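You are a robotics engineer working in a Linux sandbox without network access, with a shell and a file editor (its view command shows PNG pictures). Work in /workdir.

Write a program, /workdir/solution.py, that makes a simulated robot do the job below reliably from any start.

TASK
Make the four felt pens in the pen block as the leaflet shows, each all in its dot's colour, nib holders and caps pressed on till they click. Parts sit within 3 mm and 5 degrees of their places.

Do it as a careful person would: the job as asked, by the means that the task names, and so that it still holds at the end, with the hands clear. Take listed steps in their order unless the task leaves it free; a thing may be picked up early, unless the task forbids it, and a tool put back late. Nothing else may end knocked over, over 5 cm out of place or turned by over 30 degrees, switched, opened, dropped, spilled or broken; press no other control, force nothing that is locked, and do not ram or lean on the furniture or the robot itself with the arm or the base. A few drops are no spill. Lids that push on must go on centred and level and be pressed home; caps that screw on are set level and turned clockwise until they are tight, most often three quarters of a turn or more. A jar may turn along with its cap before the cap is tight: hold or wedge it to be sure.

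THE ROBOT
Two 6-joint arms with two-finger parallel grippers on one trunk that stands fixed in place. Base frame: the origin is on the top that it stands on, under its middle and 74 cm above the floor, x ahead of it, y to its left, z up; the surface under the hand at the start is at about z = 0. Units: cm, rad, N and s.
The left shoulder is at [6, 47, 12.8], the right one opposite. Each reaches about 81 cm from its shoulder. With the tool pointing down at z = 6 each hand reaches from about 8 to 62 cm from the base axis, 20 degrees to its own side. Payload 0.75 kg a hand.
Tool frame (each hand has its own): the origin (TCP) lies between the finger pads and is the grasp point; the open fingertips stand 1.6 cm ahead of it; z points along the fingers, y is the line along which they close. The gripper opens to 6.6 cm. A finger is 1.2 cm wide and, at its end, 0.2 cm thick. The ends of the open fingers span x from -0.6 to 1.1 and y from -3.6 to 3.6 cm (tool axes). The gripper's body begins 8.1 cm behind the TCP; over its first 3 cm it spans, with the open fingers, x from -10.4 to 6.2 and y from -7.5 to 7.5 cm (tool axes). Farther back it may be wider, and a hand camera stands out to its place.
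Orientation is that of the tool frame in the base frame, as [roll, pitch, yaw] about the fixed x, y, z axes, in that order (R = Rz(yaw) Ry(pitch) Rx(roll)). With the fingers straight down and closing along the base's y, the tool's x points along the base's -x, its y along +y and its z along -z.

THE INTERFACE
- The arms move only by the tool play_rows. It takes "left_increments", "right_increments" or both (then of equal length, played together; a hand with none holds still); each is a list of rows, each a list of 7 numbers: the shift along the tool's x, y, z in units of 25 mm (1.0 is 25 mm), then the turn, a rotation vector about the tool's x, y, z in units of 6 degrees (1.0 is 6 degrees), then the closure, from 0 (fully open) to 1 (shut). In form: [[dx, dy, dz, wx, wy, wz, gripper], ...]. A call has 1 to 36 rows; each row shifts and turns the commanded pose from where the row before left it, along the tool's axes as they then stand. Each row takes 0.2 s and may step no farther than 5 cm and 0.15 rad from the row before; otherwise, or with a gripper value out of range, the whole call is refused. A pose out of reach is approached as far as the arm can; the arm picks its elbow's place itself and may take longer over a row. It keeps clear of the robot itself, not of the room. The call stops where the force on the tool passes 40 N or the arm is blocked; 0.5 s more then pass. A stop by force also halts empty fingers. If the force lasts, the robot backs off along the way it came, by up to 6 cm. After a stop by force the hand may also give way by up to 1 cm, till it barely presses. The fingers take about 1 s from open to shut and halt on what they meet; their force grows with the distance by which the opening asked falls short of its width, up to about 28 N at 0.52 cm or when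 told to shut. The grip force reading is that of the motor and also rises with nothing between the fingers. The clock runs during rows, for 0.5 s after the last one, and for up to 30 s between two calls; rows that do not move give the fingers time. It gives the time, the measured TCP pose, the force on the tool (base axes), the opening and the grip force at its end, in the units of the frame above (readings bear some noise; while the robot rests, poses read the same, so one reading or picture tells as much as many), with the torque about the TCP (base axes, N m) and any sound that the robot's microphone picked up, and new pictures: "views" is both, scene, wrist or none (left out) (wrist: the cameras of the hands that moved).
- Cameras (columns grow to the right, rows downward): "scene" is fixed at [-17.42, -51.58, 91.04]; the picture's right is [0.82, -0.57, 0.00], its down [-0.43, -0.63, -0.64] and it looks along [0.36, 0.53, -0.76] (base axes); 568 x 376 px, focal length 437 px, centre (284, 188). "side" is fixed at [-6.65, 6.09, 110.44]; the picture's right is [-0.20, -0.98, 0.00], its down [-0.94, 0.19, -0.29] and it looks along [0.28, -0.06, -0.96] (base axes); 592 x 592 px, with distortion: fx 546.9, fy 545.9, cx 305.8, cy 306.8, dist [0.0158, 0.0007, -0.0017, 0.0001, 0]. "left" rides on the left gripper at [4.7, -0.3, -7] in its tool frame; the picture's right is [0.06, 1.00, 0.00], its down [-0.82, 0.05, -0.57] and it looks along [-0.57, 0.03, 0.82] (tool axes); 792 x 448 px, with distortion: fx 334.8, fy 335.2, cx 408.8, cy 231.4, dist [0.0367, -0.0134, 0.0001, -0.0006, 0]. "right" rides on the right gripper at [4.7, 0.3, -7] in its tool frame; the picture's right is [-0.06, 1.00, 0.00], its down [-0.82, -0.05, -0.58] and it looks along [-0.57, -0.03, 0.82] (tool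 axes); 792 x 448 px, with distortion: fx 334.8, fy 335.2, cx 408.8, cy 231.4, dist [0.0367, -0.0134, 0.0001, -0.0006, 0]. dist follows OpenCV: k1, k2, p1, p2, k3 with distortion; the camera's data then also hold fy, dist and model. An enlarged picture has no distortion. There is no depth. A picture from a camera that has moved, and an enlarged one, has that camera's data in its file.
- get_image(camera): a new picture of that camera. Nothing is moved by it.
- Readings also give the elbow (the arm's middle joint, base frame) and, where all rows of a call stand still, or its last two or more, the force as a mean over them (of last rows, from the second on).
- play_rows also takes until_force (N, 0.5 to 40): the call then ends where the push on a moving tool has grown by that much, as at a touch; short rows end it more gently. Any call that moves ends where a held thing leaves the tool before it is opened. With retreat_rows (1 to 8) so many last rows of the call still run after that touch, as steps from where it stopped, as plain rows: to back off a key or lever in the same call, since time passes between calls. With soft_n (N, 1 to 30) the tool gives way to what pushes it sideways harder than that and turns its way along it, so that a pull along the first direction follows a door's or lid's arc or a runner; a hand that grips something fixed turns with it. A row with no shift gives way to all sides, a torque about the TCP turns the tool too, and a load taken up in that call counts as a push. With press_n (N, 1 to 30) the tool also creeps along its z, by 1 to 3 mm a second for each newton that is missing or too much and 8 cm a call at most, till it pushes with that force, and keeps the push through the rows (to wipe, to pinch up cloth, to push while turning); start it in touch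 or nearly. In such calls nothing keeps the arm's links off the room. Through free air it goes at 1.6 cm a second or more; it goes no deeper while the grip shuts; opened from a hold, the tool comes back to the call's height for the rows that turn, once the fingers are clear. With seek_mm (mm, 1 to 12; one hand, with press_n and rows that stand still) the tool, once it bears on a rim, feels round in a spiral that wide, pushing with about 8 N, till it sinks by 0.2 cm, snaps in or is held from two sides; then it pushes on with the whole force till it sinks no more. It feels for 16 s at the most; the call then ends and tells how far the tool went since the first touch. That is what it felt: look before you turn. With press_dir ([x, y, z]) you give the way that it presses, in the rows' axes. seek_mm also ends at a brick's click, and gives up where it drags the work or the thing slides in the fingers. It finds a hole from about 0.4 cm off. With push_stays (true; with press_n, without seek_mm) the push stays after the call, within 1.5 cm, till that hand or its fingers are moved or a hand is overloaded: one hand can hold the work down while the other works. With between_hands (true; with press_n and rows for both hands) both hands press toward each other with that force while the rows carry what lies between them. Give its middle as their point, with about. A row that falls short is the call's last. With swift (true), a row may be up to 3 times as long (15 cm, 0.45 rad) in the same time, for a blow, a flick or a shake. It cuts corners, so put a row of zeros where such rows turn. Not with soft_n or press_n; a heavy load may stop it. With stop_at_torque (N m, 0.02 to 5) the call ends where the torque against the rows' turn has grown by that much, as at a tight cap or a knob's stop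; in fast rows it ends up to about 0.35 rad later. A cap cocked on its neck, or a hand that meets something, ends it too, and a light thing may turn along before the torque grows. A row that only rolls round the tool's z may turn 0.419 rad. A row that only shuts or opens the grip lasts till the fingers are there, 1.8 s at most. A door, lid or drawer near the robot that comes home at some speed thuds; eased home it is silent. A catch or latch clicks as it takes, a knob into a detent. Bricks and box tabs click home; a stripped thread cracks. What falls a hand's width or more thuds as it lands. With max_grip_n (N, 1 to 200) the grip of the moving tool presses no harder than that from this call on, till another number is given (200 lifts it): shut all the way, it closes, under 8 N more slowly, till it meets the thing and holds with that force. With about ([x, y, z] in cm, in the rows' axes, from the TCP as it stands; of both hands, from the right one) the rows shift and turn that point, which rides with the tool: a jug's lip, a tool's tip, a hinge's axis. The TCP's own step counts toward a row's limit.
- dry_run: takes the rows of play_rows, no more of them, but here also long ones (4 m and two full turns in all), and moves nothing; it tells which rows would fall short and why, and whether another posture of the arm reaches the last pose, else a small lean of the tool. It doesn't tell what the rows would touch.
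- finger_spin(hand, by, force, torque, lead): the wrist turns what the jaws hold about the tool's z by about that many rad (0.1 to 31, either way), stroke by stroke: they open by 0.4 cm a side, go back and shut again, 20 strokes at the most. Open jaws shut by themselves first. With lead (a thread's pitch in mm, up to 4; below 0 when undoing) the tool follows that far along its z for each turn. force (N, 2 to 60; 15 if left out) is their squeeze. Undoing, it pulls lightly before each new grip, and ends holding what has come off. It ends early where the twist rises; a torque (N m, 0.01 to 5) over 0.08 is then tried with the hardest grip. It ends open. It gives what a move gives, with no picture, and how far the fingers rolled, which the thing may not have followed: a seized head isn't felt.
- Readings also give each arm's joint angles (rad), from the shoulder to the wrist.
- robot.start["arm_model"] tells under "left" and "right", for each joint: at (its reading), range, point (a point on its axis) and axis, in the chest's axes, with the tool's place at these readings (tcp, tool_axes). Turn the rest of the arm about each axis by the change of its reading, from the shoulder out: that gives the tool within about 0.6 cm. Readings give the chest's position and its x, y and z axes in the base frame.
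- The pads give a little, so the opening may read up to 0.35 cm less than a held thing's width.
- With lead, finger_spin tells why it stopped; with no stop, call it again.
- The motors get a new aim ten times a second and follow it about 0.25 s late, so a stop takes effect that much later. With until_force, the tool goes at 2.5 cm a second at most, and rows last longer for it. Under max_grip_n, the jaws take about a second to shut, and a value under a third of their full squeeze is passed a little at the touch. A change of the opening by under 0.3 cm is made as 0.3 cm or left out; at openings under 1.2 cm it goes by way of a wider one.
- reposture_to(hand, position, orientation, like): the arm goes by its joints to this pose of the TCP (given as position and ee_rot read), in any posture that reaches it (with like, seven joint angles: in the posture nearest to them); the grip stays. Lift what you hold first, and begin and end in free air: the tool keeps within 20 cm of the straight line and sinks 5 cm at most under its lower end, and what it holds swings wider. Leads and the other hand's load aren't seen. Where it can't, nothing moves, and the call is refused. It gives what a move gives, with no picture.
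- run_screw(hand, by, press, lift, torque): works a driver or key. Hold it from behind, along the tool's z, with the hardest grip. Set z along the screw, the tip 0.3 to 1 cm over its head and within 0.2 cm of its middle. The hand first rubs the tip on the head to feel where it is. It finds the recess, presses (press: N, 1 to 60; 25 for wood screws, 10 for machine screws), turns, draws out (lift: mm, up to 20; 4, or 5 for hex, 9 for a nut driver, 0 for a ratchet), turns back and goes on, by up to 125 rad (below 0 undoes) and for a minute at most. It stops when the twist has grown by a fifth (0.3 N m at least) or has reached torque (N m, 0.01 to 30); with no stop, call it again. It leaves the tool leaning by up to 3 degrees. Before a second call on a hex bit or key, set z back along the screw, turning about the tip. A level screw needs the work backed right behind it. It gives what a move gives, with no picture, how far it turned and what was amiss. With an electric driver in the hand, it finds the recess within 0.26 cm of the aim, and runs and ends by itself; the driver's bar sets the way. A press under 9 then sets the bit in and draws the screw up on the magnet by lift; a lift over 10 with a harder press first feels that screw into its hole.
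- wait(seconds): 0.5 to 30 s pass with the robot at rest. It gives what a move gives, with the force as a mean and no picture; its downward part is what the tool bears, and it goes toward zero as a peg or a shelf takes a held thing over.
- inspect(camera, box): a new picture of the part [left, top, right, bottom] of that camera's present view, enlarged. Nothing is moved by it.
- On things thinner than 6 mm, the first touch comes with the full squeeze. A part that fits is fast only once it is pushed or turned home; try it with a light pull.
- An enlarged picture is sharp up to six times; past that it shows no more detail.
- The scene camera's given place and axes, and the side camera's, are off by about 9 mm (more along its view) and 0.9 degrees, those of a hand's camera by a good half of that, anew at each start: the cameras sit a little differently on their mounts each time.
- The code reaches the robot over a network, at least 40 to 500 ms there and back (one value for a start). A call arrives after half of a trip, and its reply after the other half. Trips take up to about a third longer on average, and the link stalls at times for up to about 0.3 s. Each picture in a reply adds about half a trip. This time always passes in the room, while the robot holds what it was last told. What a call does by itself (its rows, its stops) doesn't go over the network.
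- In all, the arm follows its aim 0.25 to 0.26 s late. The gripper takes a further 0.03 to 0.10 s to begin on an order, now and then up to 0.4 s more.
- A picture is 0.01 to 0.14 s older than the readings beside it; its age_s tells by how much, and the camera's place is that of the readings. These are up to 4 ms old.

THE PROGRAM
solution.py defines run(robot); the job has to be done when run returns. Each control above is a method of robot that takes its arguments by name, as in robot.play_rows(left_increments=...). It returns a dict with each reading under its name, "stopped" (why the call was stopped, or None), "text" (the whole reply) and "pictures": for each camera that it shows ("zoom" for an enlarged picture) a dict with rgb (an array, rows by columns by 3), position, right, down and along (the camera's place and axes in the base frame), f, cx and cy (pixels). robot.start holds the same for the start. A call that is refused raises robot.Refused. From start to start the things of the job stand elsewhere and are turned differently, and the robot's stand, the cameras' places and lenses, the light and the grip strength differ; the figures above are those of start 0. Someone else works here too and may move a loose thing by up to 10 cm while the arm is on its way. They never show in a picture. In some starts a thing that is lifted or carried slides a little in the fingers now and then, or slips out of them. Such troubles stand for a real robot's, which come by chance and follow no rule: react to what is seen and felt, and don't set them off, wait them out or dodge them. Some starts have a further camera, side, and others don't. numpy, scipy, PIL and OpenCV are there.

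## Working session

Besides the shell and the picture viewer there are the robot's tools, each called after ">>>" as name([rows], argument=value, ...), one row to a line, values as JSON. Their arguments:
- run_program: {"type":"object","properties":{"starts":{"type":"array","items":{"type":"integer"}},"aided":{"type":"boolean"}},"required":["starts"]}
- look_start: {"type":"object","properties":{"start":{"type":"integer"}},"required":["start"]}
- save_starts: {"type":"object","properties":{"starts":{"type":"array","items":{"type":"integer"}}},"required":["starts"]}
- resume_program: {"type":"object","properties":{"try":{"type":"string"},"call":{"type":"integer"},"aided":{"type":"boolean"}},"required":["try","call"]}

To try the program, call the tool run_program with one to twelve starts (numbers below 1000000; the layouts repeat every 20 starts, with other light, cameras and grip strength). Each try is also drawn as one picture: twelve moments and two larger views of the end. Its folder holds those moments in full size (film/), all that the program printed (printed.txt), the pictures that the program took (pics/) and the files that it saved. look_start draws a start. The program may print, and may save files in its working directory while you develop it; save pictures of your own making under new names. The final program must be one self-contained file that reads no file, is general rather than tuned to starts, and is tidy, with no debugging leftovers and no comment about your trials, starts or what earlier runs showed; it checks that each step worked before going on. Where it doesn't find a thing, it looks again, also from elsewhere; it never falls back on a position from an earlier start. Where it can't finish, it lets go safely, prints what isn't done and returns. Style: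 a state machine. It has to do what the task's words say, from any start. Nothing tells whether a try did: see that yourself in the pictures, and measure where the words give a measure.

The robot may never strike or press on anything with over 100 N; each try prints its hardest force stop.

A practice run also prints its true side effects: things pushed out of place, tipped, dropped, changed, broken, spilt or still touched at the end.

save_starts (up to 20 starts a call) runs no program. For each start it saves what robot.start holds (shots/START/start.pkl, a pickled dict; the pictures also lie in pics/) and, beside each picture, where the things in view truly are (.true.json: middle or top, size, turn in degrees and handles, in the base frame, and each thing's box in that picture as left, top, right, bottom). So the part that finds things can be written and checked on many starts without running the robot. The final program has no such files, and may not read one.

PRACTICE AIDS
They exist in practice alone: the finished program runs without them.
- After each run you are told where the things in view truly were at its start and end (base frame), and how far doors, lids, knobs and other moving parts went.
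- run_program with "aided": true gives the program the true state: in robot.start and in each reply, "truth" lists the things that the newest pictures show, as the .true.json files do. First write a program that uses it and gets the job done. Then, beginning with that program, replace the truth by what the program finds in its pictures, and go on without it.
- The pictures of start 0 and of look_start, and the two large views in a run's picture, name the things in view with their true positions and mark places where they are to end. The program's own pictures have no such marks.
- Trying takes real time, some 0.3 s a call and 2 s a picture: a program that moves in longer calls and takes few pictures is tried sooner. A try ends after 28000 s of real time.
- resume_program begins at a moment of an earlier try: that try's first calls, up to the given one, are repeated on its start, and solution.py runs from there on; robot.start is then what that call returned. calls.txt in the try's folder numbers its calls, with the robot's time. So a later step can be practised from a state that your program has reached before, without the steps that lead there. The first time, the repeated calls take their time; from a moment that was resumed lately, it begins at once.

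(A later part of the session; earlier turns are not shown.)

View /tmp/f.png

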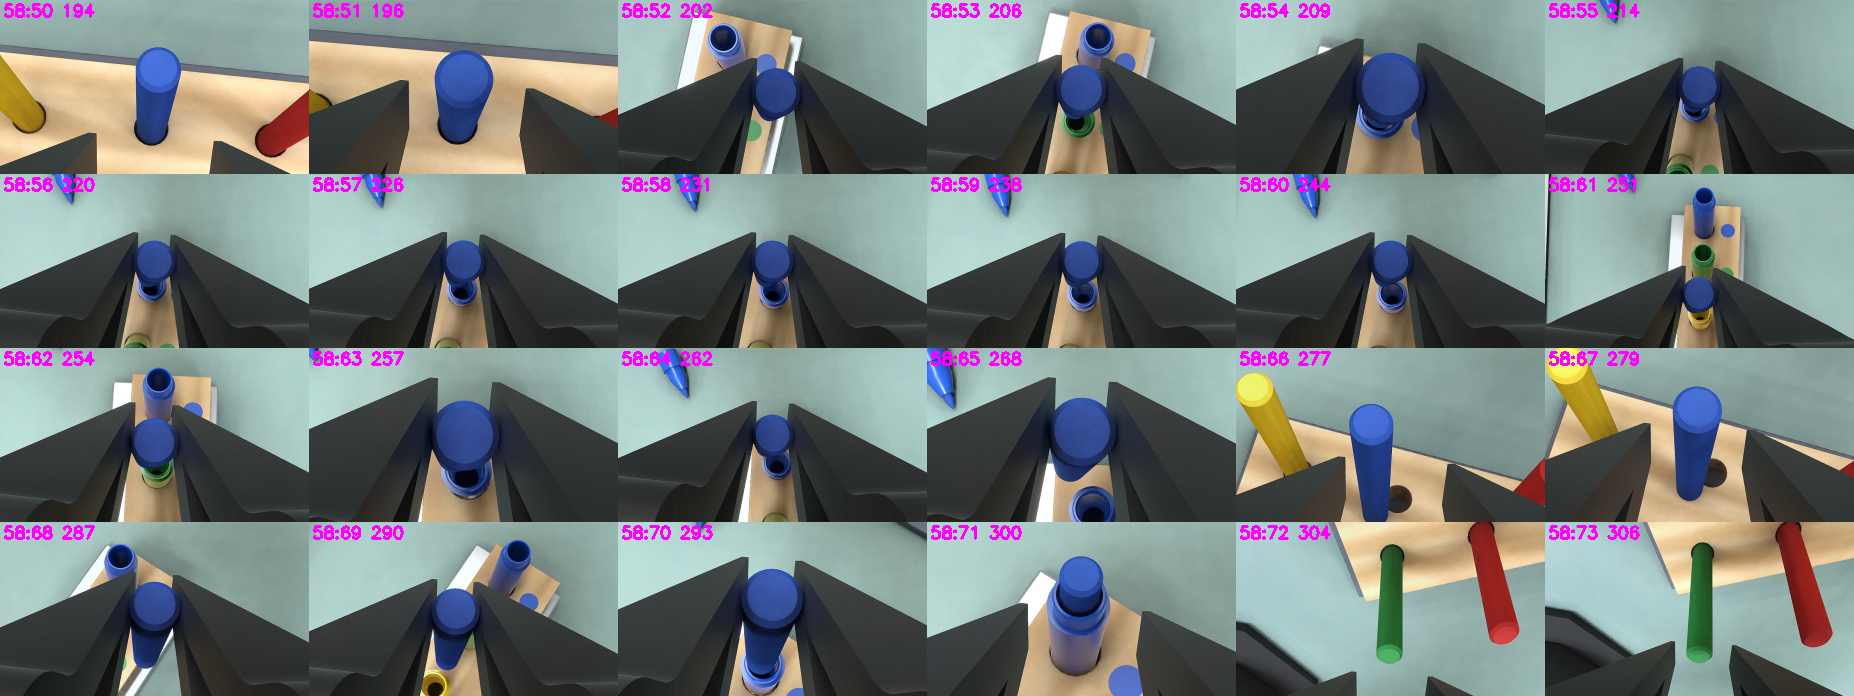

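```bash
cd /workdir; md5sum solution.py dev/final_solution.py; wc -l src/*; grep -n "steepness\|def lay_down\|def detour\|def fitting_holds\|pick_pose" src/*
```

```text
31f787b99b2de3abed27dc1211f7ca2c  solution.py
31f787b99b2de3abed27dc1211f7ca2c  dev/final_solution.py
   111 src/a_head.py
   282 src/b_arm.py
   301 src/c_view.py
   351 src/d_parts.py
   124 src/e2_room.py
   122 src/e_world.py
    84 src/f_plan.py
   200 src/g_cell.py
   548 src/h_job.py
    35 src/p_probe.py
    45 src/z_debug.py
  2203 total
src/f_plan.py:29:def fitting_holds(arm, part):
src/f_plan.py:33:        steepness = unit(apply(hold.pose, arm.mount[:3, 3]))[2]
src/f_plan.py:34:        hold.cost += (hold.lean / 50) ** 2 + 2.5 * (1 - steepness)
src/f_plan.py:36:            hold.cost += 3.0 * (steepness > 0.972) + 1.0 * (row > 215)
src/g_cell.py:183:    def detour(self, part, picks):
src/h_job.py:23:        self.pick_pose = self.place_pose = self.rest = self.target = None
src/h_job.py:194:        self.hold, self.pick_pose, self.part, self.rest = way
src/h_job.py:200:        known, floor = self.pick_pose @ inverse(grip), self.room.sunk(part)
src/h_job.py:203:        self.travel(arm, arm.solve(self.pick_pose @ frame(origin=-6 * UP)))
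src/h_job.py:282:    def lay_down(self):
src/h_job.py:290:        pose = options[self.hold][1] if options else self.pick_pose
```

```bash
cd /workdir; cat src/f_plan.py
```

```text
# ---------------------------------------------------------------- grasps

GRIP_HEIGHTS = {"barrel": (7.0, 6.0, 5.0), "core": (8.9, 8.0), "holder": (1.15, 0.85, 1.5),
                "cap": (2.3, 1.6, 3.0, 1.0)}
SPARE_OPENING = 1.0


class Hold:
    """A way of holding a part: the tool's pose in the part's frame, and how bad a choice it is.

    The fingers close along the part's y, at a height on it, and lean away from its axis.
    """

    def __init__(self, arm, height, lean, roll, depth, cost):
        rotation = hand_rotation(0.0, np.radians(lean), roll)
        self.pose = frame(rotation, height * UP - depth * rotation[:, 2])
        self.arm, self.height, self.lean, self.roll, self.cost = arm, height, lean, roll, cost
        self.style = arm.name, lean, roll


def holds(arm, part, leans):
    depths = (GRIP_DEPTH,) if part.standing else (1.4, 1.55) if part.kind == "core" else (1.05, 1.3)
    for (rank, height), lean, roll, depth in itertools.product(
            enumerate(GRIP_HEIGHTS[part.kind]), leans, (0, np.pi), depths):
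        if lean % 180 or not roll:
            yield Hold(arm, height, lean, roll, depth, 0.3 * rank + 2 * (depth - depths[0]))


def fitting_holds(arm, part):
    """Holds for putting a part in its pen: the camera should see its lower end, from high up."""
    for hold in holds(arm, part, (0, 15, 25, 35, 45, 55, 65, 78)):
        row = arm.pixels(hold.pose, np.zeros(3))[0][1]
        steepness = unit(apply(hold.pose, arm.mount[:3, 3]))[2]
        hold.cost += (hold.lean / 50) ** 2 + 2.5 * (1 - steepness)
        if part.long:
            hold.cost += 3.0 * (steepness > 0.972) + 1.0 * (row > 215)
        if 20 < row < 400:
            yield hold


def hidden_share(part, eyes, others):
    """For each eye, how much of a part's free length other parts hide."""
    marks = np.linspace(*part.ends, 5)[2 * (part.standing and part.long):]
    sights = marks + np.arange(1, 13)[:, None, None, None] * unit(eyes[:, None] - marks)
    gaps = np.ones(sights.shape[1:-1])
    for other in neighbours(part, others):
        gaps = np.minimum(gaps, other.distance(sights).min(0))
    return np.clip(0.8 - gaps, 0, 1).mean(-1)


def tool_poses(part, choices, obstacles, rise, screens):
    """The best tool pose for each of one arm's holds on a part, and its cost (infinite if none).

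    The hand has to be able to back off along its fingers, and to rise by so much. The screens
    are parts that should not hide this one from the camera.
    """
    arm = choices[0].arm
    headings = np.radians(np.arange(0, 360, 10) if part.standing else [0, -8, 8, -16, 16, -24, 24])
    below = part.pose[2, :2]
    headings += 0 if part.standing else np.arctan2(-below[1], -below[0])
    grips = np.array([hold.pose for hold in choices])
    poses = part.pose @ frame(turn(2, headings)) @ grips[:, None]
    way = np.array([shifted(poses, -back * poses[..., :3, 2]) for back in (0, 1.5, 3, 5.5)]
                   + [shifted(poses, share * rise * UP) for share in (0.4, 1)])
    q = arm.solve(way)
    room = arm.room(q).min(0)
    cost = np.where((room > 0.03) & (np.ptp(q, axis=0).max(-1) < 0.8) & (poses[..., 2, 2] < 0),
                    0.15 / (np.abs(room) + 0.1) + 0.5 * np.abs(np.sin(q[0, ..., 3])), np.inf)
    cost += 3 * np.abs(headings - headings[0]) * (not part.standing)
    good = np.isfinite(cost)
    if good.any():
        spheres = hand_spheres(2 * part.radius + SPARE_OPENING)
        floors = [solid for solid in obstacles if flat(solid)]
        others = [solid for solid in obstacles if not flat(solid)]
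        height = clearance(floors, poses[good], spheres, 0.4)
        cost[good] += np.where(height > 0, 6 * (0.4 - height), np.inf)
        good = np.isfinite(cost)
        gap = np.min([clearance(others, pose[good], spheres, 2.0) for pose in way], 0)
        cost[good] += np.where(gap > -0.3, 0.25 / (np.maximum(gap, 0) + 0.1)
                               - 12 * np.minimum(gap, 0), np.inf)
        cost[good] += 4 * hidden_share(part, apply(way[2][good], arm.mount[:3, 3]), screens) ** 2
    return poses[np.arange(len(choices)), cost.argmin(1)], cost.min(1)
```

```bash
cd /workdir; cat src/h_job.py
```

```text
# ---------------------------------------------------------------- the job

PATIENCE = 8
MOST_STATES = 600

# Expected errors of a part's pose (three shifts, two turns): on the table, and in the fingers.
STANDING_DOUBT = np.array([0.4, 0.4, 0.2, 0.02, 0.02])
LYING_DOUBT = np.array([0.3, 0.4, 0.4, 0.1, 0.06])
SNUG = (0.15, 0.03, 0.15, 0.015, 0.05)
SLID = (0.5, 0.03, 0.7, 0.015, 0.2)

# Pushes past a rim (depth asked, depth that counts as in), and the sideways offsets to try them at.
FREE_ENTRY, ONTO_BEAD = ((0.8, 0.38), (1.4, 0.7)), ((0.8, 0.15),)
POKES = np.vstack([np.zeros((2, 3)), 0.15 * circle(6), 0.3 * circle(8)])


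class Job(Cell):
    """The state machine. Each state is a method that returns the next one."""

    def __init__(self, robot):
        super().__init__(robot)
        self.troubles = Setback, robot.Refused, ValueError
        self.pick_pose = self.place_pose = self.rest = self.target = None
        self.setbacks = Counter()
        self.surveys = self.inspections = self.retries = 0
        self.clicked = set()

    def run(self):
        state = self.prepare
        for _ in range(MOST_STATES):
            try:
                state = state()
            except self.troubles as trouble:
                state = self.take_stock(trouble)
            if state is None:
                break
        self.finish()

    # ---- getting to know the table

    def prepare(self):
        """Raise both arms and find the block."""
        for arm in self.arms.values():
            arm.sweep([np.r_[arm.q[0], FOLDED, arm.q[3:]], PARKED])
            arm.anchor()
        for name, y in (("left", -2), ("right", -8), ("left", 8), ("right", -18)):
            view = self.look_at(self.arms[name], [30, y, 4], 37, [0.4, 0, -1])
            self.room.block = view and find_block(view, (30, -5, 0), (14, 26, 0.3))
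            if self.room.block is not None:
                return self.calibrate
        raise Setback("the pen block is not to be seen")

    def calibrate(self):
        """Look at the block from many sides to learn where hands and cameras truly are."""
        views = []
        for arm in self.arms.values():
            target = apply(block_pose(self.room.block), [-1.2, 0, 0])
            q, lines = viewpoints(arm, target, 26, self.obstacles(arm), self.spheres(arm),
                                  np.arange(8) * np.pi / 4, 4.0)
            q = q[(lines[:, 2] < -0.7) & (np.abs(q[:, 3]) < 1.8)]
            chosen = [q[np.argmin(np.abs(q[:, 3:] - [0, 1.2, 0]).sum(1))]]
            while len(chosen) < 8:
                apart = length((q[:, None] - np.array(chosen)) * [2, 1.5, 1.5, 1, 1, 0.5]).min(1)
                chosen.append(q[np.argmax(apart)])
            own = []
            while chosen:
                self.travel(arm, chosen.pop(np.argmin([np.abs(c - arm.q).max() for c in chosen])))
                own.append(arm.look())
            arm.fingertips = find_fingertips(own)
            views += own
        for _ in range(3):
            self.room.block, count = calibrate_on_block(views, self.room.block)
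        if count < 11:
            raise Setback("the arms could not be calibrated")
        self.views += views
        for view in self.views:
            view.update()
        self.dots = read_dots(views, self.room.block)
        return self.survey

    def survey(self):
        """Look over the table, from other places each time, until all parts are found."""
        aside = np.zeros(3) if not self.surveys else 3 * turn(2, 2.4 * self.surveys)[:, 0]
        self.surveys += 1
        for station in STATIONS[:FIRST_STATIONS]:
            self.visit(station, aside)
        self.room.map(self.views)
        pens = self.review_pens() if self.surveys > 1 else []
        self.recheck_loose()
        self.search(self.views[::-1], self.views)
        self.search_pens(pens)
        self.look_closer()
        for station in STATIONS[FIRST_STATIONS:]:
            if self.missing():
                self.visit(station, aside)
                self.search(self.views[-1:], self.views)
                self.look_closer()
        if self.surveys > 1:
            self.accept(0.47)
        note("found", self.missing(), self.room.rack, self.room.mat, self.room.leaflet, self.room.walls)
        return self.choose

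    def recheck_loose(self):
        """Keep the loose parts that gave no trouble and that the new views show in their places."""
        self.finds = [confirm(part.copy(), self.views, self.parts(), self.room.sunk(part))
                      for part in self.loose.values()
                      if not self.setbacks[part.key] and not self.on_pen(part)]
        self.loose, self.examined = {}, []
        self.accept(0.65)

    def review_pens(self):
        """Look at the pens from both sides and strike off what has gone; gives the views."""
        middle = np.r_[self.room.block[:2], 11.0]
        views = [self.look_at(self.arms[name], middle, 27, [1, side, -1], 10)
                 for name, side in (("left", -0.4), ("right", 0.4))]
        views = [view for view in views if view]
        for colour in COLOURS if views else ():
            for level in range(len(KINDS))[::-1]:
                key = KINDS[level], colour
                if key in self.seated:
                    if any(self.find_on_pen((kind, colour), views) for kind in KINDS[level:][:2]):
                        break
                    del self.seated[key]
        return views

    def search_pens(self, views):
        """Look for missing parts on the pens; a holder or cap that has not clicked is loose."""
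        for colour in COLOURS:
            for key in [(kind, colour) for kind in KINDS if (kind, colour) not in self.seated]:
                part = key in self.missing() and self.find_on_pen(key, views)
                if part and (part.long or key in self.clicked):
                    self.seated[key] = self.seat(part)
                    continue
                if part:
                    self.loose[key] = part
                break

    def find_on_pen(self, key, views):
        """A part as the views show it at its seat or just above, or None."""
        seat, recorded = self.seat(Part(*key, None)), key in self.seated
        part, score = self.measure_upright(seat, views, seat.height, 0.1 if recorded else 0.3)
        x, y, z = part.ends[1] - seat.ends[1]
        note("review", part, score, np.array([x, y, z]))
        likely = score > (0.4 if recorded else 0.55)
        return part if likely and np.hypot(x, y) < 0.8 and -0.6 < z < 1.2 else None

    def measure_upright(self, part, views, pivot, height_doubt):
        """Fit a part that should stand in or on a pen; gives it and how well the views agree."""
        part, doubt = part.copy(), np.array([0.3, 0.3, height_doubt, 0.015, 0.015])
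        floor = self.pen(part.colour)[2] + 0.2 + RIM["core" if part.kind == "core" else "barrel"]
        score = refine(part, views, doubt, self.parts(), 0.6, floor, pivot)
        doubt[:3] *= 0.7
        strength, _ = sharpen(part, views, doubt, pivot, self.parts(), floor)
        return part, (score + strength) / 2

    # ---- taking a part

    def due(self):
        """The parts of the leaflet's present step, for the pen farthest from their arm first."""
        spent = self.setbacks + self.detours
        for kind in KINDS:
            colours = [colour for colour in self.dots if (kind, colour) not in self.seated
                       and all(spent[any_kind, colour] < PATIENCE for any_kind in KINDS)]
            if colours:
                order = colours[::-1] if kind in LONG else colours
                return [(kind, colour) for colour in order]
        return []

    def choose(self):
        """Take a part that can go straight to its pen, else one that can be laid down better."""
        self.part = self.hold = self.rest = None
        self.views = []
        due = self.due()
        if not due:
            return self.inspect
        ways = []
        for part in [self.loose[key] for key in due if key in self.loose]:
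            ways.append((*self.direct_way(part), part, None))
            if ways[-1][0] < 7:
                break
        else:
            for *_, part, _ in list(ways):
                picks = self.options(part, [hold for arm in self.arms.values()
                                            for hold in holds(arm, part, range(0, 181, 15))])
                cost, hold, rest = self.detour(part, picks)
                cost += 2 + 5 * self.detours[part.key]
                ways.append((cost, hold, hold and picks[hold][1], part, rest))
        cost, *way = min(ways, key=lambda way: way[0], default=(np.inf,))
        note("ways", [round(float(w[0]), 1) for w in ways])
        if not np.isfinite(cost):
            self.part = Part(*due[0], None)
            self.setbacks[due[0]] += 1
            raise Setback(f"the {self.part} is {'out of reach' if ways else 'not to be seen'}")
        self.hold, self.pick_pose, self.part, self.rest = way
        return self.pick

    def pick(self):
        """Measure the part from two distances, grip it and lift it."""
        arm, part, grip = self.hold.arm, self.part, self.hold.pose
        known, floor = self.pick_pose @ inverse(grip), self.room.sunk(part)
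        doubt = STANDING_DOUBT if part.standing else LYING_DOUBT
        arm.grip(2 * part.radius + SPARE_OPENING)
        self.travel(arm, arm.solve(self.pick_pose @ frame(origin=-6 * UP)))
        for closer in (False, True):
            if closer:
                arm.glide(part.pose @ grip @ frame(origin=-2.5 * UP))
            views = [arm.look(part.ends)]
            part.pose = known
            score = refine(part, views, doubt, self.parts(), 0.6, floor)
            strength, _ = sharpen(part, views, 0.6 * doubt, self.hold.height, self.parts(), floor)
            if part.kind == "cap" and score > 0.3 and wrong_way_round(part, views):
                note("FLIP", score, strength)
                self.loose[part.key] = part.copy(known).flipped()
                self.detours[part.key] += 1
                return self.choose
            if score + strength < 0.95:
                note("pick", score, strength)
                self.loose[part.key] = part.copy(known)
                raise Setback(f"the {part} is not where it was")
        note("pick", score, strength, part.middle - part.copy(known).middle, part.axis)
        on_pen = self.on_pen(part)
        if on_pen:
            self.place_pose, self.target = part.pose @ grip, self.measure_pen(views)
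        if not part.standing:
            arm.glide(shifted(part.pose @ grip, 0.7 * UP))
        arm.settle(part.pose @ grip, GRIP_DEPTH * UP, 0.13, 3)
        foot = apply(inverse(arm.pose()), part.at(0))
        self.in_hand = frame(inverse(grip)[:3, :3], foot * [1, 0, 1])
        note("settled", apply(inverse(arm.pose()), part.at(0)) - inverse(grip)[:3, 3], arm.load)
        arm.grip(0.0)
        arm.send([arm.aim] * 2)
        if not self.holding():
            raise Setback(f"the {part} is not in the fingers")
        del self.loose[part.key]
        self.retries = 0
        if on_pen:
            self.measure_held(arm.look(self.held().ends))
            return self.insert
        self.clicked.discard(part.key)
        way_out = unit(part.axis * part.axis[2]) if part.standing else UP
        arm.glide(shifted(arm.pose(), 4.0 * way_out), force=0)
        return self.lay_down if self.rest else self.align

    def on_pen(self, part):
        """Whether a holder or cap is so far over its pen that it stays there by itself."""
        x, y, z = part.at(0) - self.pen(part.colour)
        return (not part.long and part.axis[2] > 0.9 and np.hypot(x, y) < 0.8
                and 7 < z < TOP[part.kind] - 0.5)

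    def holding(self):
        return (self.in_hand is not None and self.hold.arm.closure == 1
                and abs(self.hold.arm.opening + 0.17 - 2 * self.part.radius) < 0.55)

    def carrying(self):
        """Whether the fingers hold a part that would fall without them."""
        return self.holding() and not self.on_pen(self.held())

    def measure_held(self, view):
        """Find how the part sits in the fingers, searching wider if it has slid; gives how far."""
        if not self.holding():
            raise Setback(f"the {self.part} has left the fingers")
        before = self.part.copy(self.in_hand)
        pivot = apply(inverse(self.in_hand), GRIP_DEPTH * UP)[2]

        def fit(slide, *doubts):
            part = before.copy(before.pose @ frame(origin=slide * UP))
            for doubt in doubts:
                strength, count = sharpen(part, [view], doubt, pivot - slide, held=True)
            moved = length(part.ends - before.ends).max()
            return (strength - 0.3 - 0.02 * moved) * count, strength, moved, part.pose

        fits = [fit(0, SNUG)]
        if fits[0][1] < 0.55 or fits[0][2] > 0.4:
            fits += [fit(slide, SLID, SNUG) for slide in (0, -1, 1)]
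        _, strength, moved, in_hand = max(fits, key=lambda fit: fit[0])
        note("held", strength, len(fits), twist(frame(), inverse(self.in_hand) @ in_hand)[:5])
        if strength < 0.35:
            raise Setback(f"the {self.part} cannot be made out in the fingers")
        self.in_hand, self.hold.pose = in_hand, inverse(in_hand)
        return moved

    def lay_down(self):
        """Set the part on a free spot, turned so that it can be taken up in a better way."""
        arm = self.hold.arm
        self.detours[self.part.key] += 1
        self.measure_held(arm.look(self.held().ends))
        if self.rest is None or not self.options(self.rest, [self.hold]):
            self.rest = self.detour(self.part, {self.hold: (0, None)})[2] or self.part
        options = self.options(self.rest, [self.hold])
        pose = options[self.hold][1] if options else self.pick_pose
        self.travel(arm, arm.solve(shifted(pose, 4 * UP)))
        arm.glide(shifted(pose, 0.6 * UP))
        arm.glide(shifted(pose, -0.25 * UP), 0.3, force=0)
        if not self.holding():
            raise Setback(f"the {self.part} has left the fingers")
        self.loose[self.part.key] = self.held()
        self.let_go()
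        return self.choose

    def let_go(self):
        arm = self.hold.arm
        if arm.clicks and self.on_pen(self.held()):
            self.clicked.add(self.part.key)
        arm.grip(2 * self.part.radius + SPARE_OPENING)
        self.in_hand, arm.clicks = None, 0
        arm.glide(arm.pose() @ frame(origin=-5 * UP), force=0)

    # ---- fitting it

    def over(self, height):
        """Tool pose that holds the part upright over the target, its lower end at a height."""
        planned = (self.place_pose @ self.in_hand)[:3, :3]
        upright = from_rotvec(np.cross(planned[:, 2], UP)) @ planned
        return frame(upright, self.target + height * UP) @ inverse(self.in_hand)

    def lookouts(self):
        """Two tool poses beside the pen from which the camera sees its top past the held part."""
        arm, kind = self.hold.arm, self.part.kind
        hover = self.over(TOP[kind] + 1.5)
        offsets = np.vstack([radius * circle(16) + rise * UP
                             for radius in (2, 3, 4.5, 6, 8, 10.5, 13) for rise in (0, 2.5)])
        poses = shifted(hover, offsets)
        heights = (3.0,) if kind == "barrel" else (TOP[kind] - 0.5, TOP[kind] - 2.5)
        marks = np.vstack([self.target + 1.2 * circle(8) + height * UP for height in heights])
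        rows = arm.pixels(poses, marks)[0][..., 1]
        seen = (rows > 15) & (rows < 185)
        others = [part for part in self.seated.values() if part.colour != self.part.colour]
        for index, pose in enumerate(poses):
            for part in others + [self.held(pose)]:
                seen[index] &= part.hits(apply(pose, arm.mount[:3, 3]), marks)[0] > 1
        merit = seen.mean(1) - 0.04 * np.abs(offsets).sum(1) - 5 * (arm.room(arm.solve(poses)) < 0)
        obstacles, spheres = self.obstacles(arm), self.spheres(arm)
        needed = min(0.8, clearance(obstacles, hover[None], spheres)[0] - 0.1)
        for share in (0.25, 0.5, 0.75, 1.0):
            gaps = clearance(obstacles, shifted(hover, share * offsets), spheres, 1.0)
            merit -= 2 * (gaps < needed)
        first = np.argmax(merit)
        second = np.argmax(merit + 0.1 * np.minimum(length((offsets - offsets[first])[:, :2]), 4))
        note("lookouts", offsets[first], merit[first], offsets[second], merit[second])
        return poses[second], poses[first]

    def measure_hole(self, views):
        """Where the barrel's foot belongs, from the dots and holes near it."""
        block, foot = block_pose(self.room.block), self.pen(self.part.colour)
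        information, pull, count = np.eye(3) / 0.3**2, np.zeros(3), 0
        for view in views:
            for index, pixel in zip(*trace_marks(view, block)):
                mark, ray = apply(block, BLOCK_MARKS[index]), unit(view.ray(pixel))
                noise = 0.02 + 0.005 * length(mark - foot)
                weight = (np.eye(3) - np.outer(ray, ray)) / noise**2
                information += weight
                pull += weight @ (view.eye - mark)
                count += 1
        note("hole", count, np.linalg.solve(information, pull))
        if not count:
            raise Setback("the block's holes are not where they were")
        return foot + np.linalg.solve(information, pull)

    def measure_pen(self, views):
        """Where the foot of an upright pen would be whose top is where the views show it."""
        top = self.seated["holder" if self.part.kind == "cap" else "barrel", self.part.colour]
        pivot = RIM[self.part.kind] - SEAT[top.kind]
        top, score = self.measure_upright(top, views, pivot, 0.04)
        foot = top.at(pivot) - RIM[self.part.kind] * UP
        note("pen", score, foot - self.pen(top.colour), top.axis)
        if score < 0.4:
            raise Setback(f"the {top} is not where it was")
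        return foot

    def align(self):
        """Carry the part to its pen and measure both from the posture in which they will meet."""
        arm, kind = self.hold.arm, self.part.kind
        options = self.seat_options(self.part, [self.hold])
        if not options:
            return self.lay_down
        self.place_pose, self.target = options[self.hold][1], self.pen(self.part.colour)
        views = []
        for pose in self.lookouts():
            if views:
                arm.glide(self.over(TOP[kind] + 1.5))
                arm.glide(pose)
            else:
                self.travel(arm, arm.solve(pose))
            marks = self.target + np.array([[0, 0, TOP[kind]], [0, 0, TOP[kind] - 3]])
            views.append(arm.look(np.vstack([self.held().ends, marks]), 2.0))
            if self.measure_held(views[-1]) > 0.9:
                return self.align
        self.target = self.measure_hole(views) if kind == "barrel" else self.measure_pen(views)
        arm.glide(self.over(TOP[kind] + 1.5))
        arm.glide(self.over(TOP[kind] + 0.7))
        self.measure_held(arm.look(self.held().ends))
        return self.insert

    def tip(self):
        """The held part's lower end, relative to the target."""
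        return self.held().at(0) - self.target

    def poke(self, rim, offset, pushes):
        """Lower the part by each of some depths past a rim; gives whether it follows far enough."""
        arm = self.hold.arm
        arm.settle(shifted(self.over(rim + 0.5), offset), self.in_hand[:3, 3], (0.08, 0.08, 0.3))
        above = self.tip() - rim * UP
        for depth, enough in pushes:
            arm.glide(shifted(self.over(rim - depth), offset), 0.3, force=0)
            note("poke", rim, above, self.tip() - rim * UP, arm.load)
            if self.tip()[2] < rim - enough:
                return True
            if arm.load > 6 or self.tip()[2] > rim - 0.08:
                break
        return False

    def pass_rim(self, rim, pushes):
        """Get the part's lower end past a rim, trying round about if it lands on it."""
        arm = self.hold.arm
        for offset in POKES:
            if self.poke(rim, offset, pushes):
                self.target = self.target + offset
                return True
            arm.glide(shifted(self.over(rim + 0.5), offset), 0.6, force=0)
            self.measure_held(arm.look(self.held().ends, 2.5))
        return False

    def insert(self):
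        """Start the part into its hole or onto its neck; a holder first has to pass the core."""
        kind = self.part.kind
        self.hold.arm.clicks = 0
        rim = RIM[kind] if self.part.long else TOP[kind]
        if not self.on_pen(self.held()) and not self.pass_rim(rim, FREE_ENTRY):
            raise Setback(f"the {self.part} does not go in")
        if kind == "holder":
            self.pass_rim(RIM[kind], ONTO_BEAD)
        return self.lower if self.part.long else self.press

    def lower(self):
        """Let a barrel or core down to the bottom; a core drops the last bit if it is held low."""
        arm, part = self.hold.arm, self.part
        height = SEAT[part.kind]
        if part.kind == "core":
            fingers = apply(self.hold.pose, hand_spheres(2 * part.radius)[:, :3])
            lowest = fingers[length(fingers[:, :2]) < 1.6, 2].min(initial=part.height)
            height = max(height, TOP["core"] + 0.5 - lowest)
        arm.glide(self.over(height), 0.7, force=0)
        note("seat", height, self.tip() - height * UP, arm.load)
        if self.tip()[2] > height + 0.6:
            raise Setback(f"the {part} sticks on its way in")
        self.let_go()
        return self.check

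    def press(self):
        """Push a holder or cap down harder and harder till it clicks."""
        arm, part = self.hold.arm, self.part
        height = SEAT[part.kind]
        arm.glide(self.over(height), 0.4, force=0)
        note("seat", self.tip() - height * UP, arm.load, arm.clicks)
        for force in (6, 10, 14, 18, 22, 26, 30):
            if arm.clicks or arm.load > 32:
                break
            goal = self.over(min(height, self.tip()[2] - 0.3))
            arm.follow(np.tile(arm.solve(goal), (3, 1)), force)
            note("press", force, self.tip() - height * UP, arm.load, arm.clicks)
        arm.ease_off()
        self.let_go()
        if part.key not in self.clicked:
            raise Setback(f"the {part} did not click")
        return self.check

    def check(self):
        """See that the part stays where it belongs."""
        due = self.part.copy(frame(origin=self.target + SEAT[self.part.kind] * UP))
        seen, score = self.measure_upright(due, [self.hold.arm.look(due.ends)], due.height - 1, 0.3)
        note("check", score, seen.middle - due.middle, seen.axis)
        if score < 0.4 or length(seen.middle - due.middle) > 0.7:
            raise Setback(f"the {due} is not in its place")
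        self.seated[due.key] = self.seat(due)
        self.retries = 0
        return self.choose

    def inspect(self):
        """A last look at all pens; what is amiss is taken up again."""
        count = len(self.seated)
        self.inspections += 1
        self.review_pens()
        return self.survey if len(self.seated) < count and self.inspections < 3 else None

    # ---- setbacks

    def take_stock(self, trouble):
        """Count a setback against the part and the hold; gives the next state, None to give up."""
        note("SETBACK", trouble)
        print(f"Setback: {trouble}.")
        key = self.part and self.part.key
        self.setbacks[key] += 1
        self.failures[key, self.hold and self.hold.style] += 1
        self.retries += 1
        give_up = self.setbacks.total() > 3 * PATIENCE or self.retries > PATIENCE
        return None if give_up else self.recover

    def recover(self):
        """Get the hand free, then go on with the part if it is still held, else look again."""
        if self.room.chart is None:
            return self.prepare
        if self.carrying():
            arm, held = self.hold.arm, self.held()
            self.loose.pop(held.key, None)
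            x, y, z = held.at(0) - self.pen(held.colour)
            rise = TOP[held.kind] + 1.5 - z if np.hypot(x, y) < 1.5 else 5 - held.ends[:, 2].min()
            if rise > 0:
                arm.glide(shifted(arm.pose(), rise * UP), force=0)
            if self.retries > 1:
                self.rest = None
            return self.lay_down if self.rest or self.retries > 1 else self.align
        if self.in_hand is not None:
            self.let_go()
        self.part = self.hold = None
        self.views = []
        return self.survey

    def set_down(self):
        """Lower what is held till it bears on something, and let go of it."""
        arm = self.hold.arm
        while self.held().ends[:, 2].min() > 0:
            goal = shifted(arm.pose(), -UP)
            arm.glide(goal, 0.5, force=0)
            if arm.pose()[2, 3] > goal[2, 3] + 0.5:
                break
        self.let_go()

    def finish(self):
        """Leave the hands empty and clear of the work, and report."""
        steps = [self.lay_down, self.set_down] if self.carrying() else []
        for step in steps + [self.let_go]:
            with suppress(*self.troubles):
                if self.in_hand is not None:
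                    step()
        for arm in self.arms.values():
            with suppress(*self.troubles):
                self.travel(arm, PARKED)
        undone = [f"{colour} {kind}" for kind in KINDS for colour in COLOURS
                  if (kind, colour) not in self.seated]
        print("Not done: " + ", ".join(undone) if undone else "All four pens are made.")


def run(robot):
    job = Job(robot)
    try:
        job.run()
    finally:
        dump(job)
```

```bash
cd /workdir; cat src/g_cell.py; ls; ls tries 2>/dev/null | tail -20
```

```text
# ---------------------------------------------------------------- the work cell

# Where to look from: arm, place relative to the block, distance and line of sight.
STATIONS = [("left", (0, 31), 34, (0.4, 0.2, -1)), ("left", (0, 31), 34, (-0.1, -0.3, -1)),
            ("left", (14, 12), 34, (0.5, -0.1, -1)), ("left", (-4, 4), 32, (0.1, -0.4, -1)),
            ("right", (14, -12), 36, (0.4, 0.1, -1)), ("right", (-8, -20), 36, (0, 0, -1)),
            ("right", (0, -34), 32, (0.3, 0.2, -1)), ("right", (0, -42), 36, (-0.1, 0, -1)),
            ("right", (18, -38), 36, (0.4, 0, -1)),
            ("right", (8, -55), 36, (0.2, -0.3, -1)), ("right", (22, -50), 36, (0.5, -0.2, -1)),
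            ("right", (-12, -5), 34, (0, 0.3, -1)), ("right", (8, 0), 30, (0, 0.3, -1)),
            ("right", (22, -25), 34, (0.3, 0.3, -1)), ("right", (-8, -45), 34, (-0.3, 0, -1)),
            ("left", (0, 35), 30, (0.5, -0.3, -1)), ("left", (-12, 10), 34, (0, -0.3, -1)),
            ("left", (0, 22), 32, (0.1, -0.5, -1)), ("left", (15, 35), 36, (0.3, 0, -1)),
            ("left", (-14, 22), 34, (-0.2, -0.2, -1)), ("left", (24, 22), 36, (0.4, -0.2, -1))]
FIRST_STATIONS = 9

# Heights over the barrel's foot: of each part's lower end when it is home, of the rim that
# this end has to pass, and of the top of what is there before it.
SEAT = {"barrel": 0.0, "core": 0.35, "holder": 8.1, "cap": 9.68}
RIM = {"barrel": 3.0, "core": 8.9, "holder": 8.9, "cap": 10.9}
TOP = {"barrel": 3.0, "core": 8.9, "holder": 10.15, "cap": 12.58}


class Cell:
    """The arms and all that is known of the table: moving about, looking and planning."""

    def __init__(self, robot):
        self.arms = {name: Arm(robot, name) for name in ("left", "right")}
        self.room = Room(self.arms.values())
        self.dots = COLOURS
        self.views, self.finds, self.examined = [], [], []
        self.loose, self.seated = {}, {}
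        self.failures, self.detours = Counter(), Counter()
        self.part = self.hold = self.in_hand = None

    def parts(self):
        return list(self.loose.values()) + list(self.seated.values())

    def missing(self):
        return [key for key in itertools.product(KINDS, COLOURS)
                if key not in self.loose and key not in self.seated]

    def pen(self, colour):
        """Where the foot of a colour's barrel belongs."""
        hole = apply(block_pose(self.room.block), BLOCK_MARKS[4 + self.dots.index(colour)])
        return hole - RIM["barrel"] * UP

    def seat(self, part):
        return part.copy(frame(origin=self.pen(part.colour) + SEAT[part.kind] * UP))

    def held(self, pose=None):
        """The part in the fingers, at the present tool pose or at another."""
        return self.part.copy((self.hold.arm.pose() if pose is None else pose) @ self.in_hand)

    def obstacles(self, arm, around=None):
        """What an arm has to keep off, except a part that it works on and the pen under that."""
        def worked_on(part):
            return around is not None and part.colour == around.colour and (
                part.kind == around.kind or length((part.middle - around.middle)[:2]) <= 1)

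        other, = (other for other in self.arms.values() if other is not arm)
        hand = other.pose(PARKED)
        parts = [part for part in self.parts() if not worked_on(part)]
        return self.room.obstacles() + [Rod(hand[:3, 3], -hand[:3, 2], 25, 12)] + parts

    def spheres(self, arm):
        if self.in_hand is None or arm is not self.hold.arm:
            return hand_spheres(arm.opening)
        load = self.part.spheres()
        return hand_spheres(arm.opening, np.c_[apply(self.in_hand, load[:, :3]), load[:, 3]])

    def travel(self, arm, goal):
        """Take an arm to joint readings along a clear path, the other arm waiting at its side."""
        for other in self.arms.values():
            if other is not arm and goal is not PARKED and np.abs(other.q - PARKED).max() > 0.1:
                self.travel(other, PARKED)
        path = find_path(arm, goal, self.obstacles(arm), self.spheres(arm))
        if path is None:
            raise Setback(f"the {arm.name} arm has no clear path")
        arm.sweep(path)

    def look_at(self, arm, target, distance, sight, span=None):
        """A picture of a place, along a line of sight as near to the given one as can be.

        With a span, it is enlarged to show so much round the place, well above the fingers.
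        """
        target = np.array(target, float)
        q, lines = viewpoints(arm, target, distance, self.obstacles(arm), self.spheres(arm),
                              slope=0.36 if span else 0.17)
        if not len(q):
            return None
        cost = (np.arccos(np.clip(lines @ unit(np.array(sight, float)), -1, 1))
                + 0.06 * np.abs(q - arm.q).sum(1) + 0.08 * np.abs(q[:, 3]))
        self.travel(arm, q[np.argmin(cost)])
        if arm.closure:
            arm.grip(FULL_OPENING)
        self.views.append(arm.look(target[None], span) if span else arm.look())
        return self.views[-1]

    def visit(self, station, aside):
        name, place, distance, sight = station
        target = np.r_[self.room.block[:2] + place, 2] + aside
        self.look_at(self.arms[name], target, distance, np.add(sight, aside / 12))

    def search(self, views, witnesses):
        """Look for missing parts in some views and check them in others."""
        for group, view, colour in itertools.product((LONG, SHORT), views, COLOURS):
            kinds = [kind for kind in group if (kind, colour) in self.missing()]
            guesses = candidates(view, colour, kinds, self.parts(), self.room.floors)
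            self.finds += [confirm(part, witnesses, self.parts(), self.room.sunk(part))
                           for part in guesses]
            self.accept(0.58)

    def open_finds(self, least_score):
        """Finds of parts that are still missing, where no other part is; the best first."""
        for part, score in sorted(self.finds, key=lambda find: -find[1]):
            if (score > least_score and part.key in self.missing()
                    and all(other.distance(part.middle) > 0.3 for other in self.parts())):
                yield part

    def accept(self, least_score):
        for part in self.open_finds(least_score):
            self.loose[part.key] = part

    def look_closer(self):
        """Settle doubtful finds by enlarged views, except at places already examined."""
        for part in self.open_finds(0.3):
            if len(self.examined) < 8 and all(length(part.middle - place) > 3
                                              for place in self.examined):
                self.examined.append(part.middle)
                arm = self.arms["left" if part.middle[1] > self.room.block[1] else "right"]
                views = [self.look_at(arm, part.middle, 27, sight, 3 + part.height / 2)
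                         for sight in ((0.7, 0.4, -1), (-0.1, -0.7, -1), (-0.1, 0.7, -1))]
                views = [view for view in views if view]
                self.search(views, views)
                note("closer", part, part.middle, part.key in self.loose)

    def options(self, part, choices, seated=False):
        """Those of some holds that work on a part where it is: cost and tool pose for each."""
        rise = TOP[part.kind] - SEAT[part.kind] + 1.5 if seated else 4.0
        screens = [] if seated else self.parts()
        found = {}
        for arm in self.arms.values():
            own = [hold for hold in choices if hold.arm is arm]
            if own:
                poses, costs = tool_poses(part, own, self.obstacles(arm, part), rise, screens)
                found.update({hold: (cost, pose) for hold, cost, pose in zip(own, costs, poses)
                              if np.isfinite(cost)})
        return found

    def seat_options(self, part, choices):
        return self.options(self.seat(part), choices, seated=True)

    def best_hold(self, part, *ends):
        """The cheapest hold that is among the options at all ends of a way: cost and hold."""
        costs = [(hold.cost + 2 * self.failures[part.key, hold.style]
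                  + sum(end[hold][0] for end in ends), hold)
                 for hold in ends[0] if all(hold in end for end in ends)]
        return min(costs, key=lambda pair: pair[0], default=(np.inf, None))

    def direct_way(self, part):
        """Cheapest way to carry a part straight to its seat: cost, hold and tool pose."""
        picks = self.options(part, [hold for arm in self.arms.values()
                                    for hold in fitting_holds(arm, part)])
        cost, hold = self.best_hold(part, picks, self.seat_options(part, picks))
        return cost, hold, hold and picks[hold][1]

    def free_spots(self, part):
        """Places on the bare table where a part could wait, well apart from each other."""
        x, y = grid(np.arange(12, 46, 2.0), self.room.block[1] + np.arange(-32, 32, 2.0))
        spots = np.c_[x, y, 0 * x + 1.5]
        solids = self.obstacles(self.arms["left"], part)
        gap = np.min([solid.distance(spots) + 5 * flat(solid, 0) - flat(solid)
                      for solid in solids], 0)
        gap = np.where(self.room.chart.at(spots) > 0, gap, 0) - part.height / 2
        merit = np.minimum(gap, 4) - 0.1 * length(spots[:, :2] - self.room.block[:2])
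        for _ in range(8):
            best = np.argmax(np.where(gap > 0.8, merit, -np.inf))
            if gap[best] > 0.8:
                yield spots[best] * [1, 1, 0]
            gap[length(spots - spots[best]) < 8] = 0

    def detour(self, part, picks):
        """Cheapest way to lay a part down so that it can go to its seat: cost, hold and place."""
        rests = list(stances(part.kind, part.colour, 0.0, 12))[part.long:]
        seats = self.seat_options(part, [hold for arm in self.arms.values()
                                         for hold in fitting_holds(arm, rests[-1])])
        best = np.inf, None, None
        for spot in self.free_spots(part):
            for rest in rests:
                rest = rest.copy(shifted(rest.pose, spot))
                cost, hold = self.best_hold(part, picks, self.options(rest, picks))
                if cost < best[0]:
                    cost += self.best_hold(part, self.options(rest, seats), seats)[0]
                    best = min(best, (cost, hold, rest), key=lambda way: way[0])
            if best[0] < 6 + self.best_hold(part, picks)[0]:
                break
        return best


__pycache__
dev
notes.txt
pics
runs
shots
solution.py
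src
start0
viz
```

```bash
cd /workdir; cat src/a_head.py; cat src/z_debug.py; ls dev
```

```text
"""Assemble four felt pens in the pen block with two arms and their hand cameras.

Both arms first calibrate themselves on the block's dots and holes and survey the table.
A state machine then takes the parts in the leaflet's order (barrels, ink cores, nib
holders, caps). Every part is measured before it is gripped, again in the fingers, and
once more where it was put. Lengths are in cm and angles in rad; poses are 4 x 4 matrices.
"""
import itertools
import re
from collections import Counter
from contextlib import suppress

import cv2
import numpy as np
from scipy.optimize import least_squares
from scipy.spatial.transform import Rotation

UP = np.array([0.0, 0.0, 1.0])
COLOURS = ("red", "yellow", "green", "blue")
LONG, SHORT = ("barrel", "core"), ("holder", "cap")
KINDS = LONG + SHORT

BLOCK_TOP = 4.0
HOLE_PITCH = 4.8
HOLE_RADIUS = 1.05
DOT_RADIUS = 0.75
DOT_OFFSET = 2.5
BOARD_TOP = 0.8
RACK_TOP = 3.2
PEG_TOP = 2.0
LEAFLET_LEAN = 0.35


class Setback(Exception):
    """A step did not work out; the state machine takes stock and tries again."""


# ---------------------------------------------------------------- geometry

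def unit(v):
    return v / np.maximum(np.linalg.norm(v, axis=-1, keepdims=True), 1e-12)


def length(v):
    return np.linalg.norm(v, axis=-1)


def turn(axis, angle):
    """Rotation matrices about a coordinate axis."""
    angle = np.asarray(angle, float)
    matrix = np.zeros(angle.shape + (3, 3))
    i, j = (axis + 1) % 3, (axis + 2) % 3
    matrix[..., axis, axis] = 1
    matrix[..., i, i] = matrix[..., j, j] = np.cos(angle)
    matrix[..., j, i] = np.sin(angle)
    matrix[..., i, j] = -np.sin(angle)
    return matrix


def from_rotvec(v):
    return Rotation.from_rotvec(v).as_matrix()


def to_rotvec(matrix):
    return Rotation.from_matrix(matrix).as_rotvec()


def frame(rotation=np.eye(3), origin=np.zeros(3)):
    origin = np.asarray(origin, float)
    pose = np.zeros(np.broadcast_shapes(rotation.shape[:-2], origin.shape[:-1]) + (4, 4))
    pose[..., :3, :3], pose[..., :3, 3], pose[..., 3, 3] = rotation, origin, 1
    return pose


def inverse(pose):
    back = np.swapaxes(pose[..., :3, :3], -1, -2)
    return frame(back, -(back @ pose[..., :3, 3:])[..., 0])


def apply(pose, points):
    """Carry points (3 or n x 3) through one pose or a stack of them."""
    points = np.asarray(points, float)
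    origin = pose[..., :3, 3] if points.ndim == 1 else pose[..., None, :3, 3]
    return points @ np.swapaxes(pose[..., :3, :3], -1, -2) + origin


def shifted(pose, shift):
    return frame(pose[..., :3, :3], pose[..., :3, 3] + shift)


def twist(start, end):
    """Shift and rotation vector, in base axes, that lead from one pose to another."""
    rotation = end[..., :3, :3] @ np.swapaxes(start[..., :3, :3], -1, -2)
    return np.concatenate([end[..., :3, 3] - start[..., :3, 3], to_rotvec(rotation)], -1)


def grid(*values):
    """All combinations of the given values, as one flat array for each."""
    return [axis.ravel() for axis in np.meshgrid(*values, indexing="ij")]


def circle(count):
    """Evenly spread level unit vectors."""
    return turn(2, np.arange(count) * 2 * np.pi / count)[..., 0]


def hand_rotation(heading, lean, roll):
    """Fingers down, then leaning toward a heading; without roll the camera is underneath."""
    return turn(2, heading) @ turn(1, np.pi - lean) @ turn(2, roll)




# ---- development aids
import pickle, time
np.set_printoptions(precision=2, suppress=True, linewidth=200, floatmode='fixed')
VIEWS, MOVES, NOTES, JOB = [], [], open('notes.txt', 'w'), []
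def note(*words):
    print('v%d' % (len(VIEWS) - 1), *[('%.2f' % w if isinstance(w, (float, np.floating)) else w) for w in words], file=NOTES, flush=True)
_view_init = View.__init__
def _init(self, arm, picture):
    _view_init(self, arm, picture)
    j = JOB[0]
    VIEWS.append(dict(target=j.target, name=arm.name, q=arm.q.copy(), opening=arm.opening, tag=STATE[0],
                      picture={k: v for k, v in picture.items() if k != 'rgb'},
                      parts=[(p.kind, p.colour, p.pose) for p in j.parts()], in_hand=j.in_hand,
                      part=j.part and (j.part.kind, j.part.colour)))
View.__init__ = _init
_send = Arm.send
def _send2(self, aims):
    q0 = self.q
    try: _send(self, aims)
    finally: MOVES.append(dict(name=self.name, q0=q0, q=self.q, aims=joints_for(inverse(self.base) @ np.array(aims)), text=self.text, force=self.force, v=len(VIEWS), tag=STATE[0]))
_listen = Arm.listen
def _listen2(self, reply):
    _listen(self, reply); self.text = reply.get('text', '')
    for h in re.findall('heard.*|.*leant.*', self.text): note(h)
Arm.listen = _listen2
Arm.send = _send2
STATE = ['']
def _wrap(name):
    f = getattr(Job, name)
    def g(self):
        STATE[0] = name
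        if not JOB: JOB.append(self)
        if name in ('pick', 'survey', 'lay_down', 'recover', 'inspect', 'finish'): note('==', name, self.part if name not in ('choose', 'survey') else '', 'cpu %.0f' % time.process_time(),
             '%s lean %d roll %d h %.1f' % (self.hold.arm.name, self.hold.lean, self.hold.roll, self.hold.height) if name == 'pick' else '')
        return f(self)
    setattr(Job, name, g)
for _n in ('prepare', 'calibrate', 'survey', 'choose', 'pick', 'align', 'insert', 'inspect', 'press', 'lower', 'check', 'lay_down', 'recover', 'finish'):
    if hasattr(Job, _n): _wrap(_n)
def dump(job):
    r = job.room
    pickle.dump(dict(views=VIEWS, block=r.block, room=(r.rack, r.mat, r.leaflet, r.walls), moves=MOVES,
                     cal=[a.calibration for a in job.arms.values()], start=dict(job.arms['left'].robot.start)), open('log.pkl', 'wb'))
    note('cpu', time.process_time())
an1.py
an2.py
an3.py
b.sh
cal1.py
cal2.py
cal3.py
cal4.py
cal5.py
cal_block.pkl
cal_rack.pkl
e1.py
e2.py
e3.py
e4.py
ed.py
exp_base.py
fake.py
feas.py
final.py
final_solution.py
hand1.py
k2.py
kin.py
lag1.py
lag2.py
lag3.py
layouts.pkl
layouts.py
mk.sh
mont.py
off.py
ortho.py
ov.py
rejob.py
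sc.py
sheet.py
sm.sh
src_v1
src_v2
src_v3
src_v4
t1.py
t10.py
t11.py
t12.py
t13.py
t14.py
t15.py
t16.py
t17.py
t18.py
t19.py
t2.py
t20.py
t21.py
t22.py
t23.py
t24.py
t25.py
t26.py
t27.py
t28.py
t29.py
t3.py
t30.py
t31.py
t32.py
t33.py
t34.py
t35.py
t36.py
t37.py
t38.py
t39.py
t4.py
t40.py
t41.py
t42.py
t43.py
t44.py
t45.py
t46.py
t5.py
t6.py
t7.py
t8.py
t9.py
truth.py
```

```bash
cd /workdir; ls runs | tail -30; for d in runs/022*; do echo $d; ls $d | head -20; done | head -60
```

```text
019_start38
019_start39
019_start50
019_start51
019_start56
020_start40
020_start41
020_start42
020_start43
020_start44
020_start45
020_start46
020_start47
020_start48
020_start49
020_start52
020_start53
021_start52
022_start54
022_start55
022_start57
022_start58
022_start59
022_start67
022_start70
022_start71
022_start72
022_start76
022_start80
022_start81
runs/022_start54
calls.txt
film
film.png
pics
printed.txt
solution.py
runs/022_start55
calls.txt
film
film.png
pics
printed.txt
solution.py
runs/022_start57
calls.txt
film
film.png
pics
printed.txt
solution.py
runs/022_start58
calls.txt
film
film.png
pics
printed.txt
solution.py
runs/022_start59
calls.txt
film
film.png
pics
printed.txt
solution.py
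runs/022_start67
calls.txt
film
film.png
pics
printed.txt
solution.py
runs/022_start70
calls.txt
film
film.png
pics
printed.txt
solution.py
runs/022_start71
calls.txt
film
film.png
pics
printed.txt
solution.py
runs/022_start72
calls.txt
film
film.png
```

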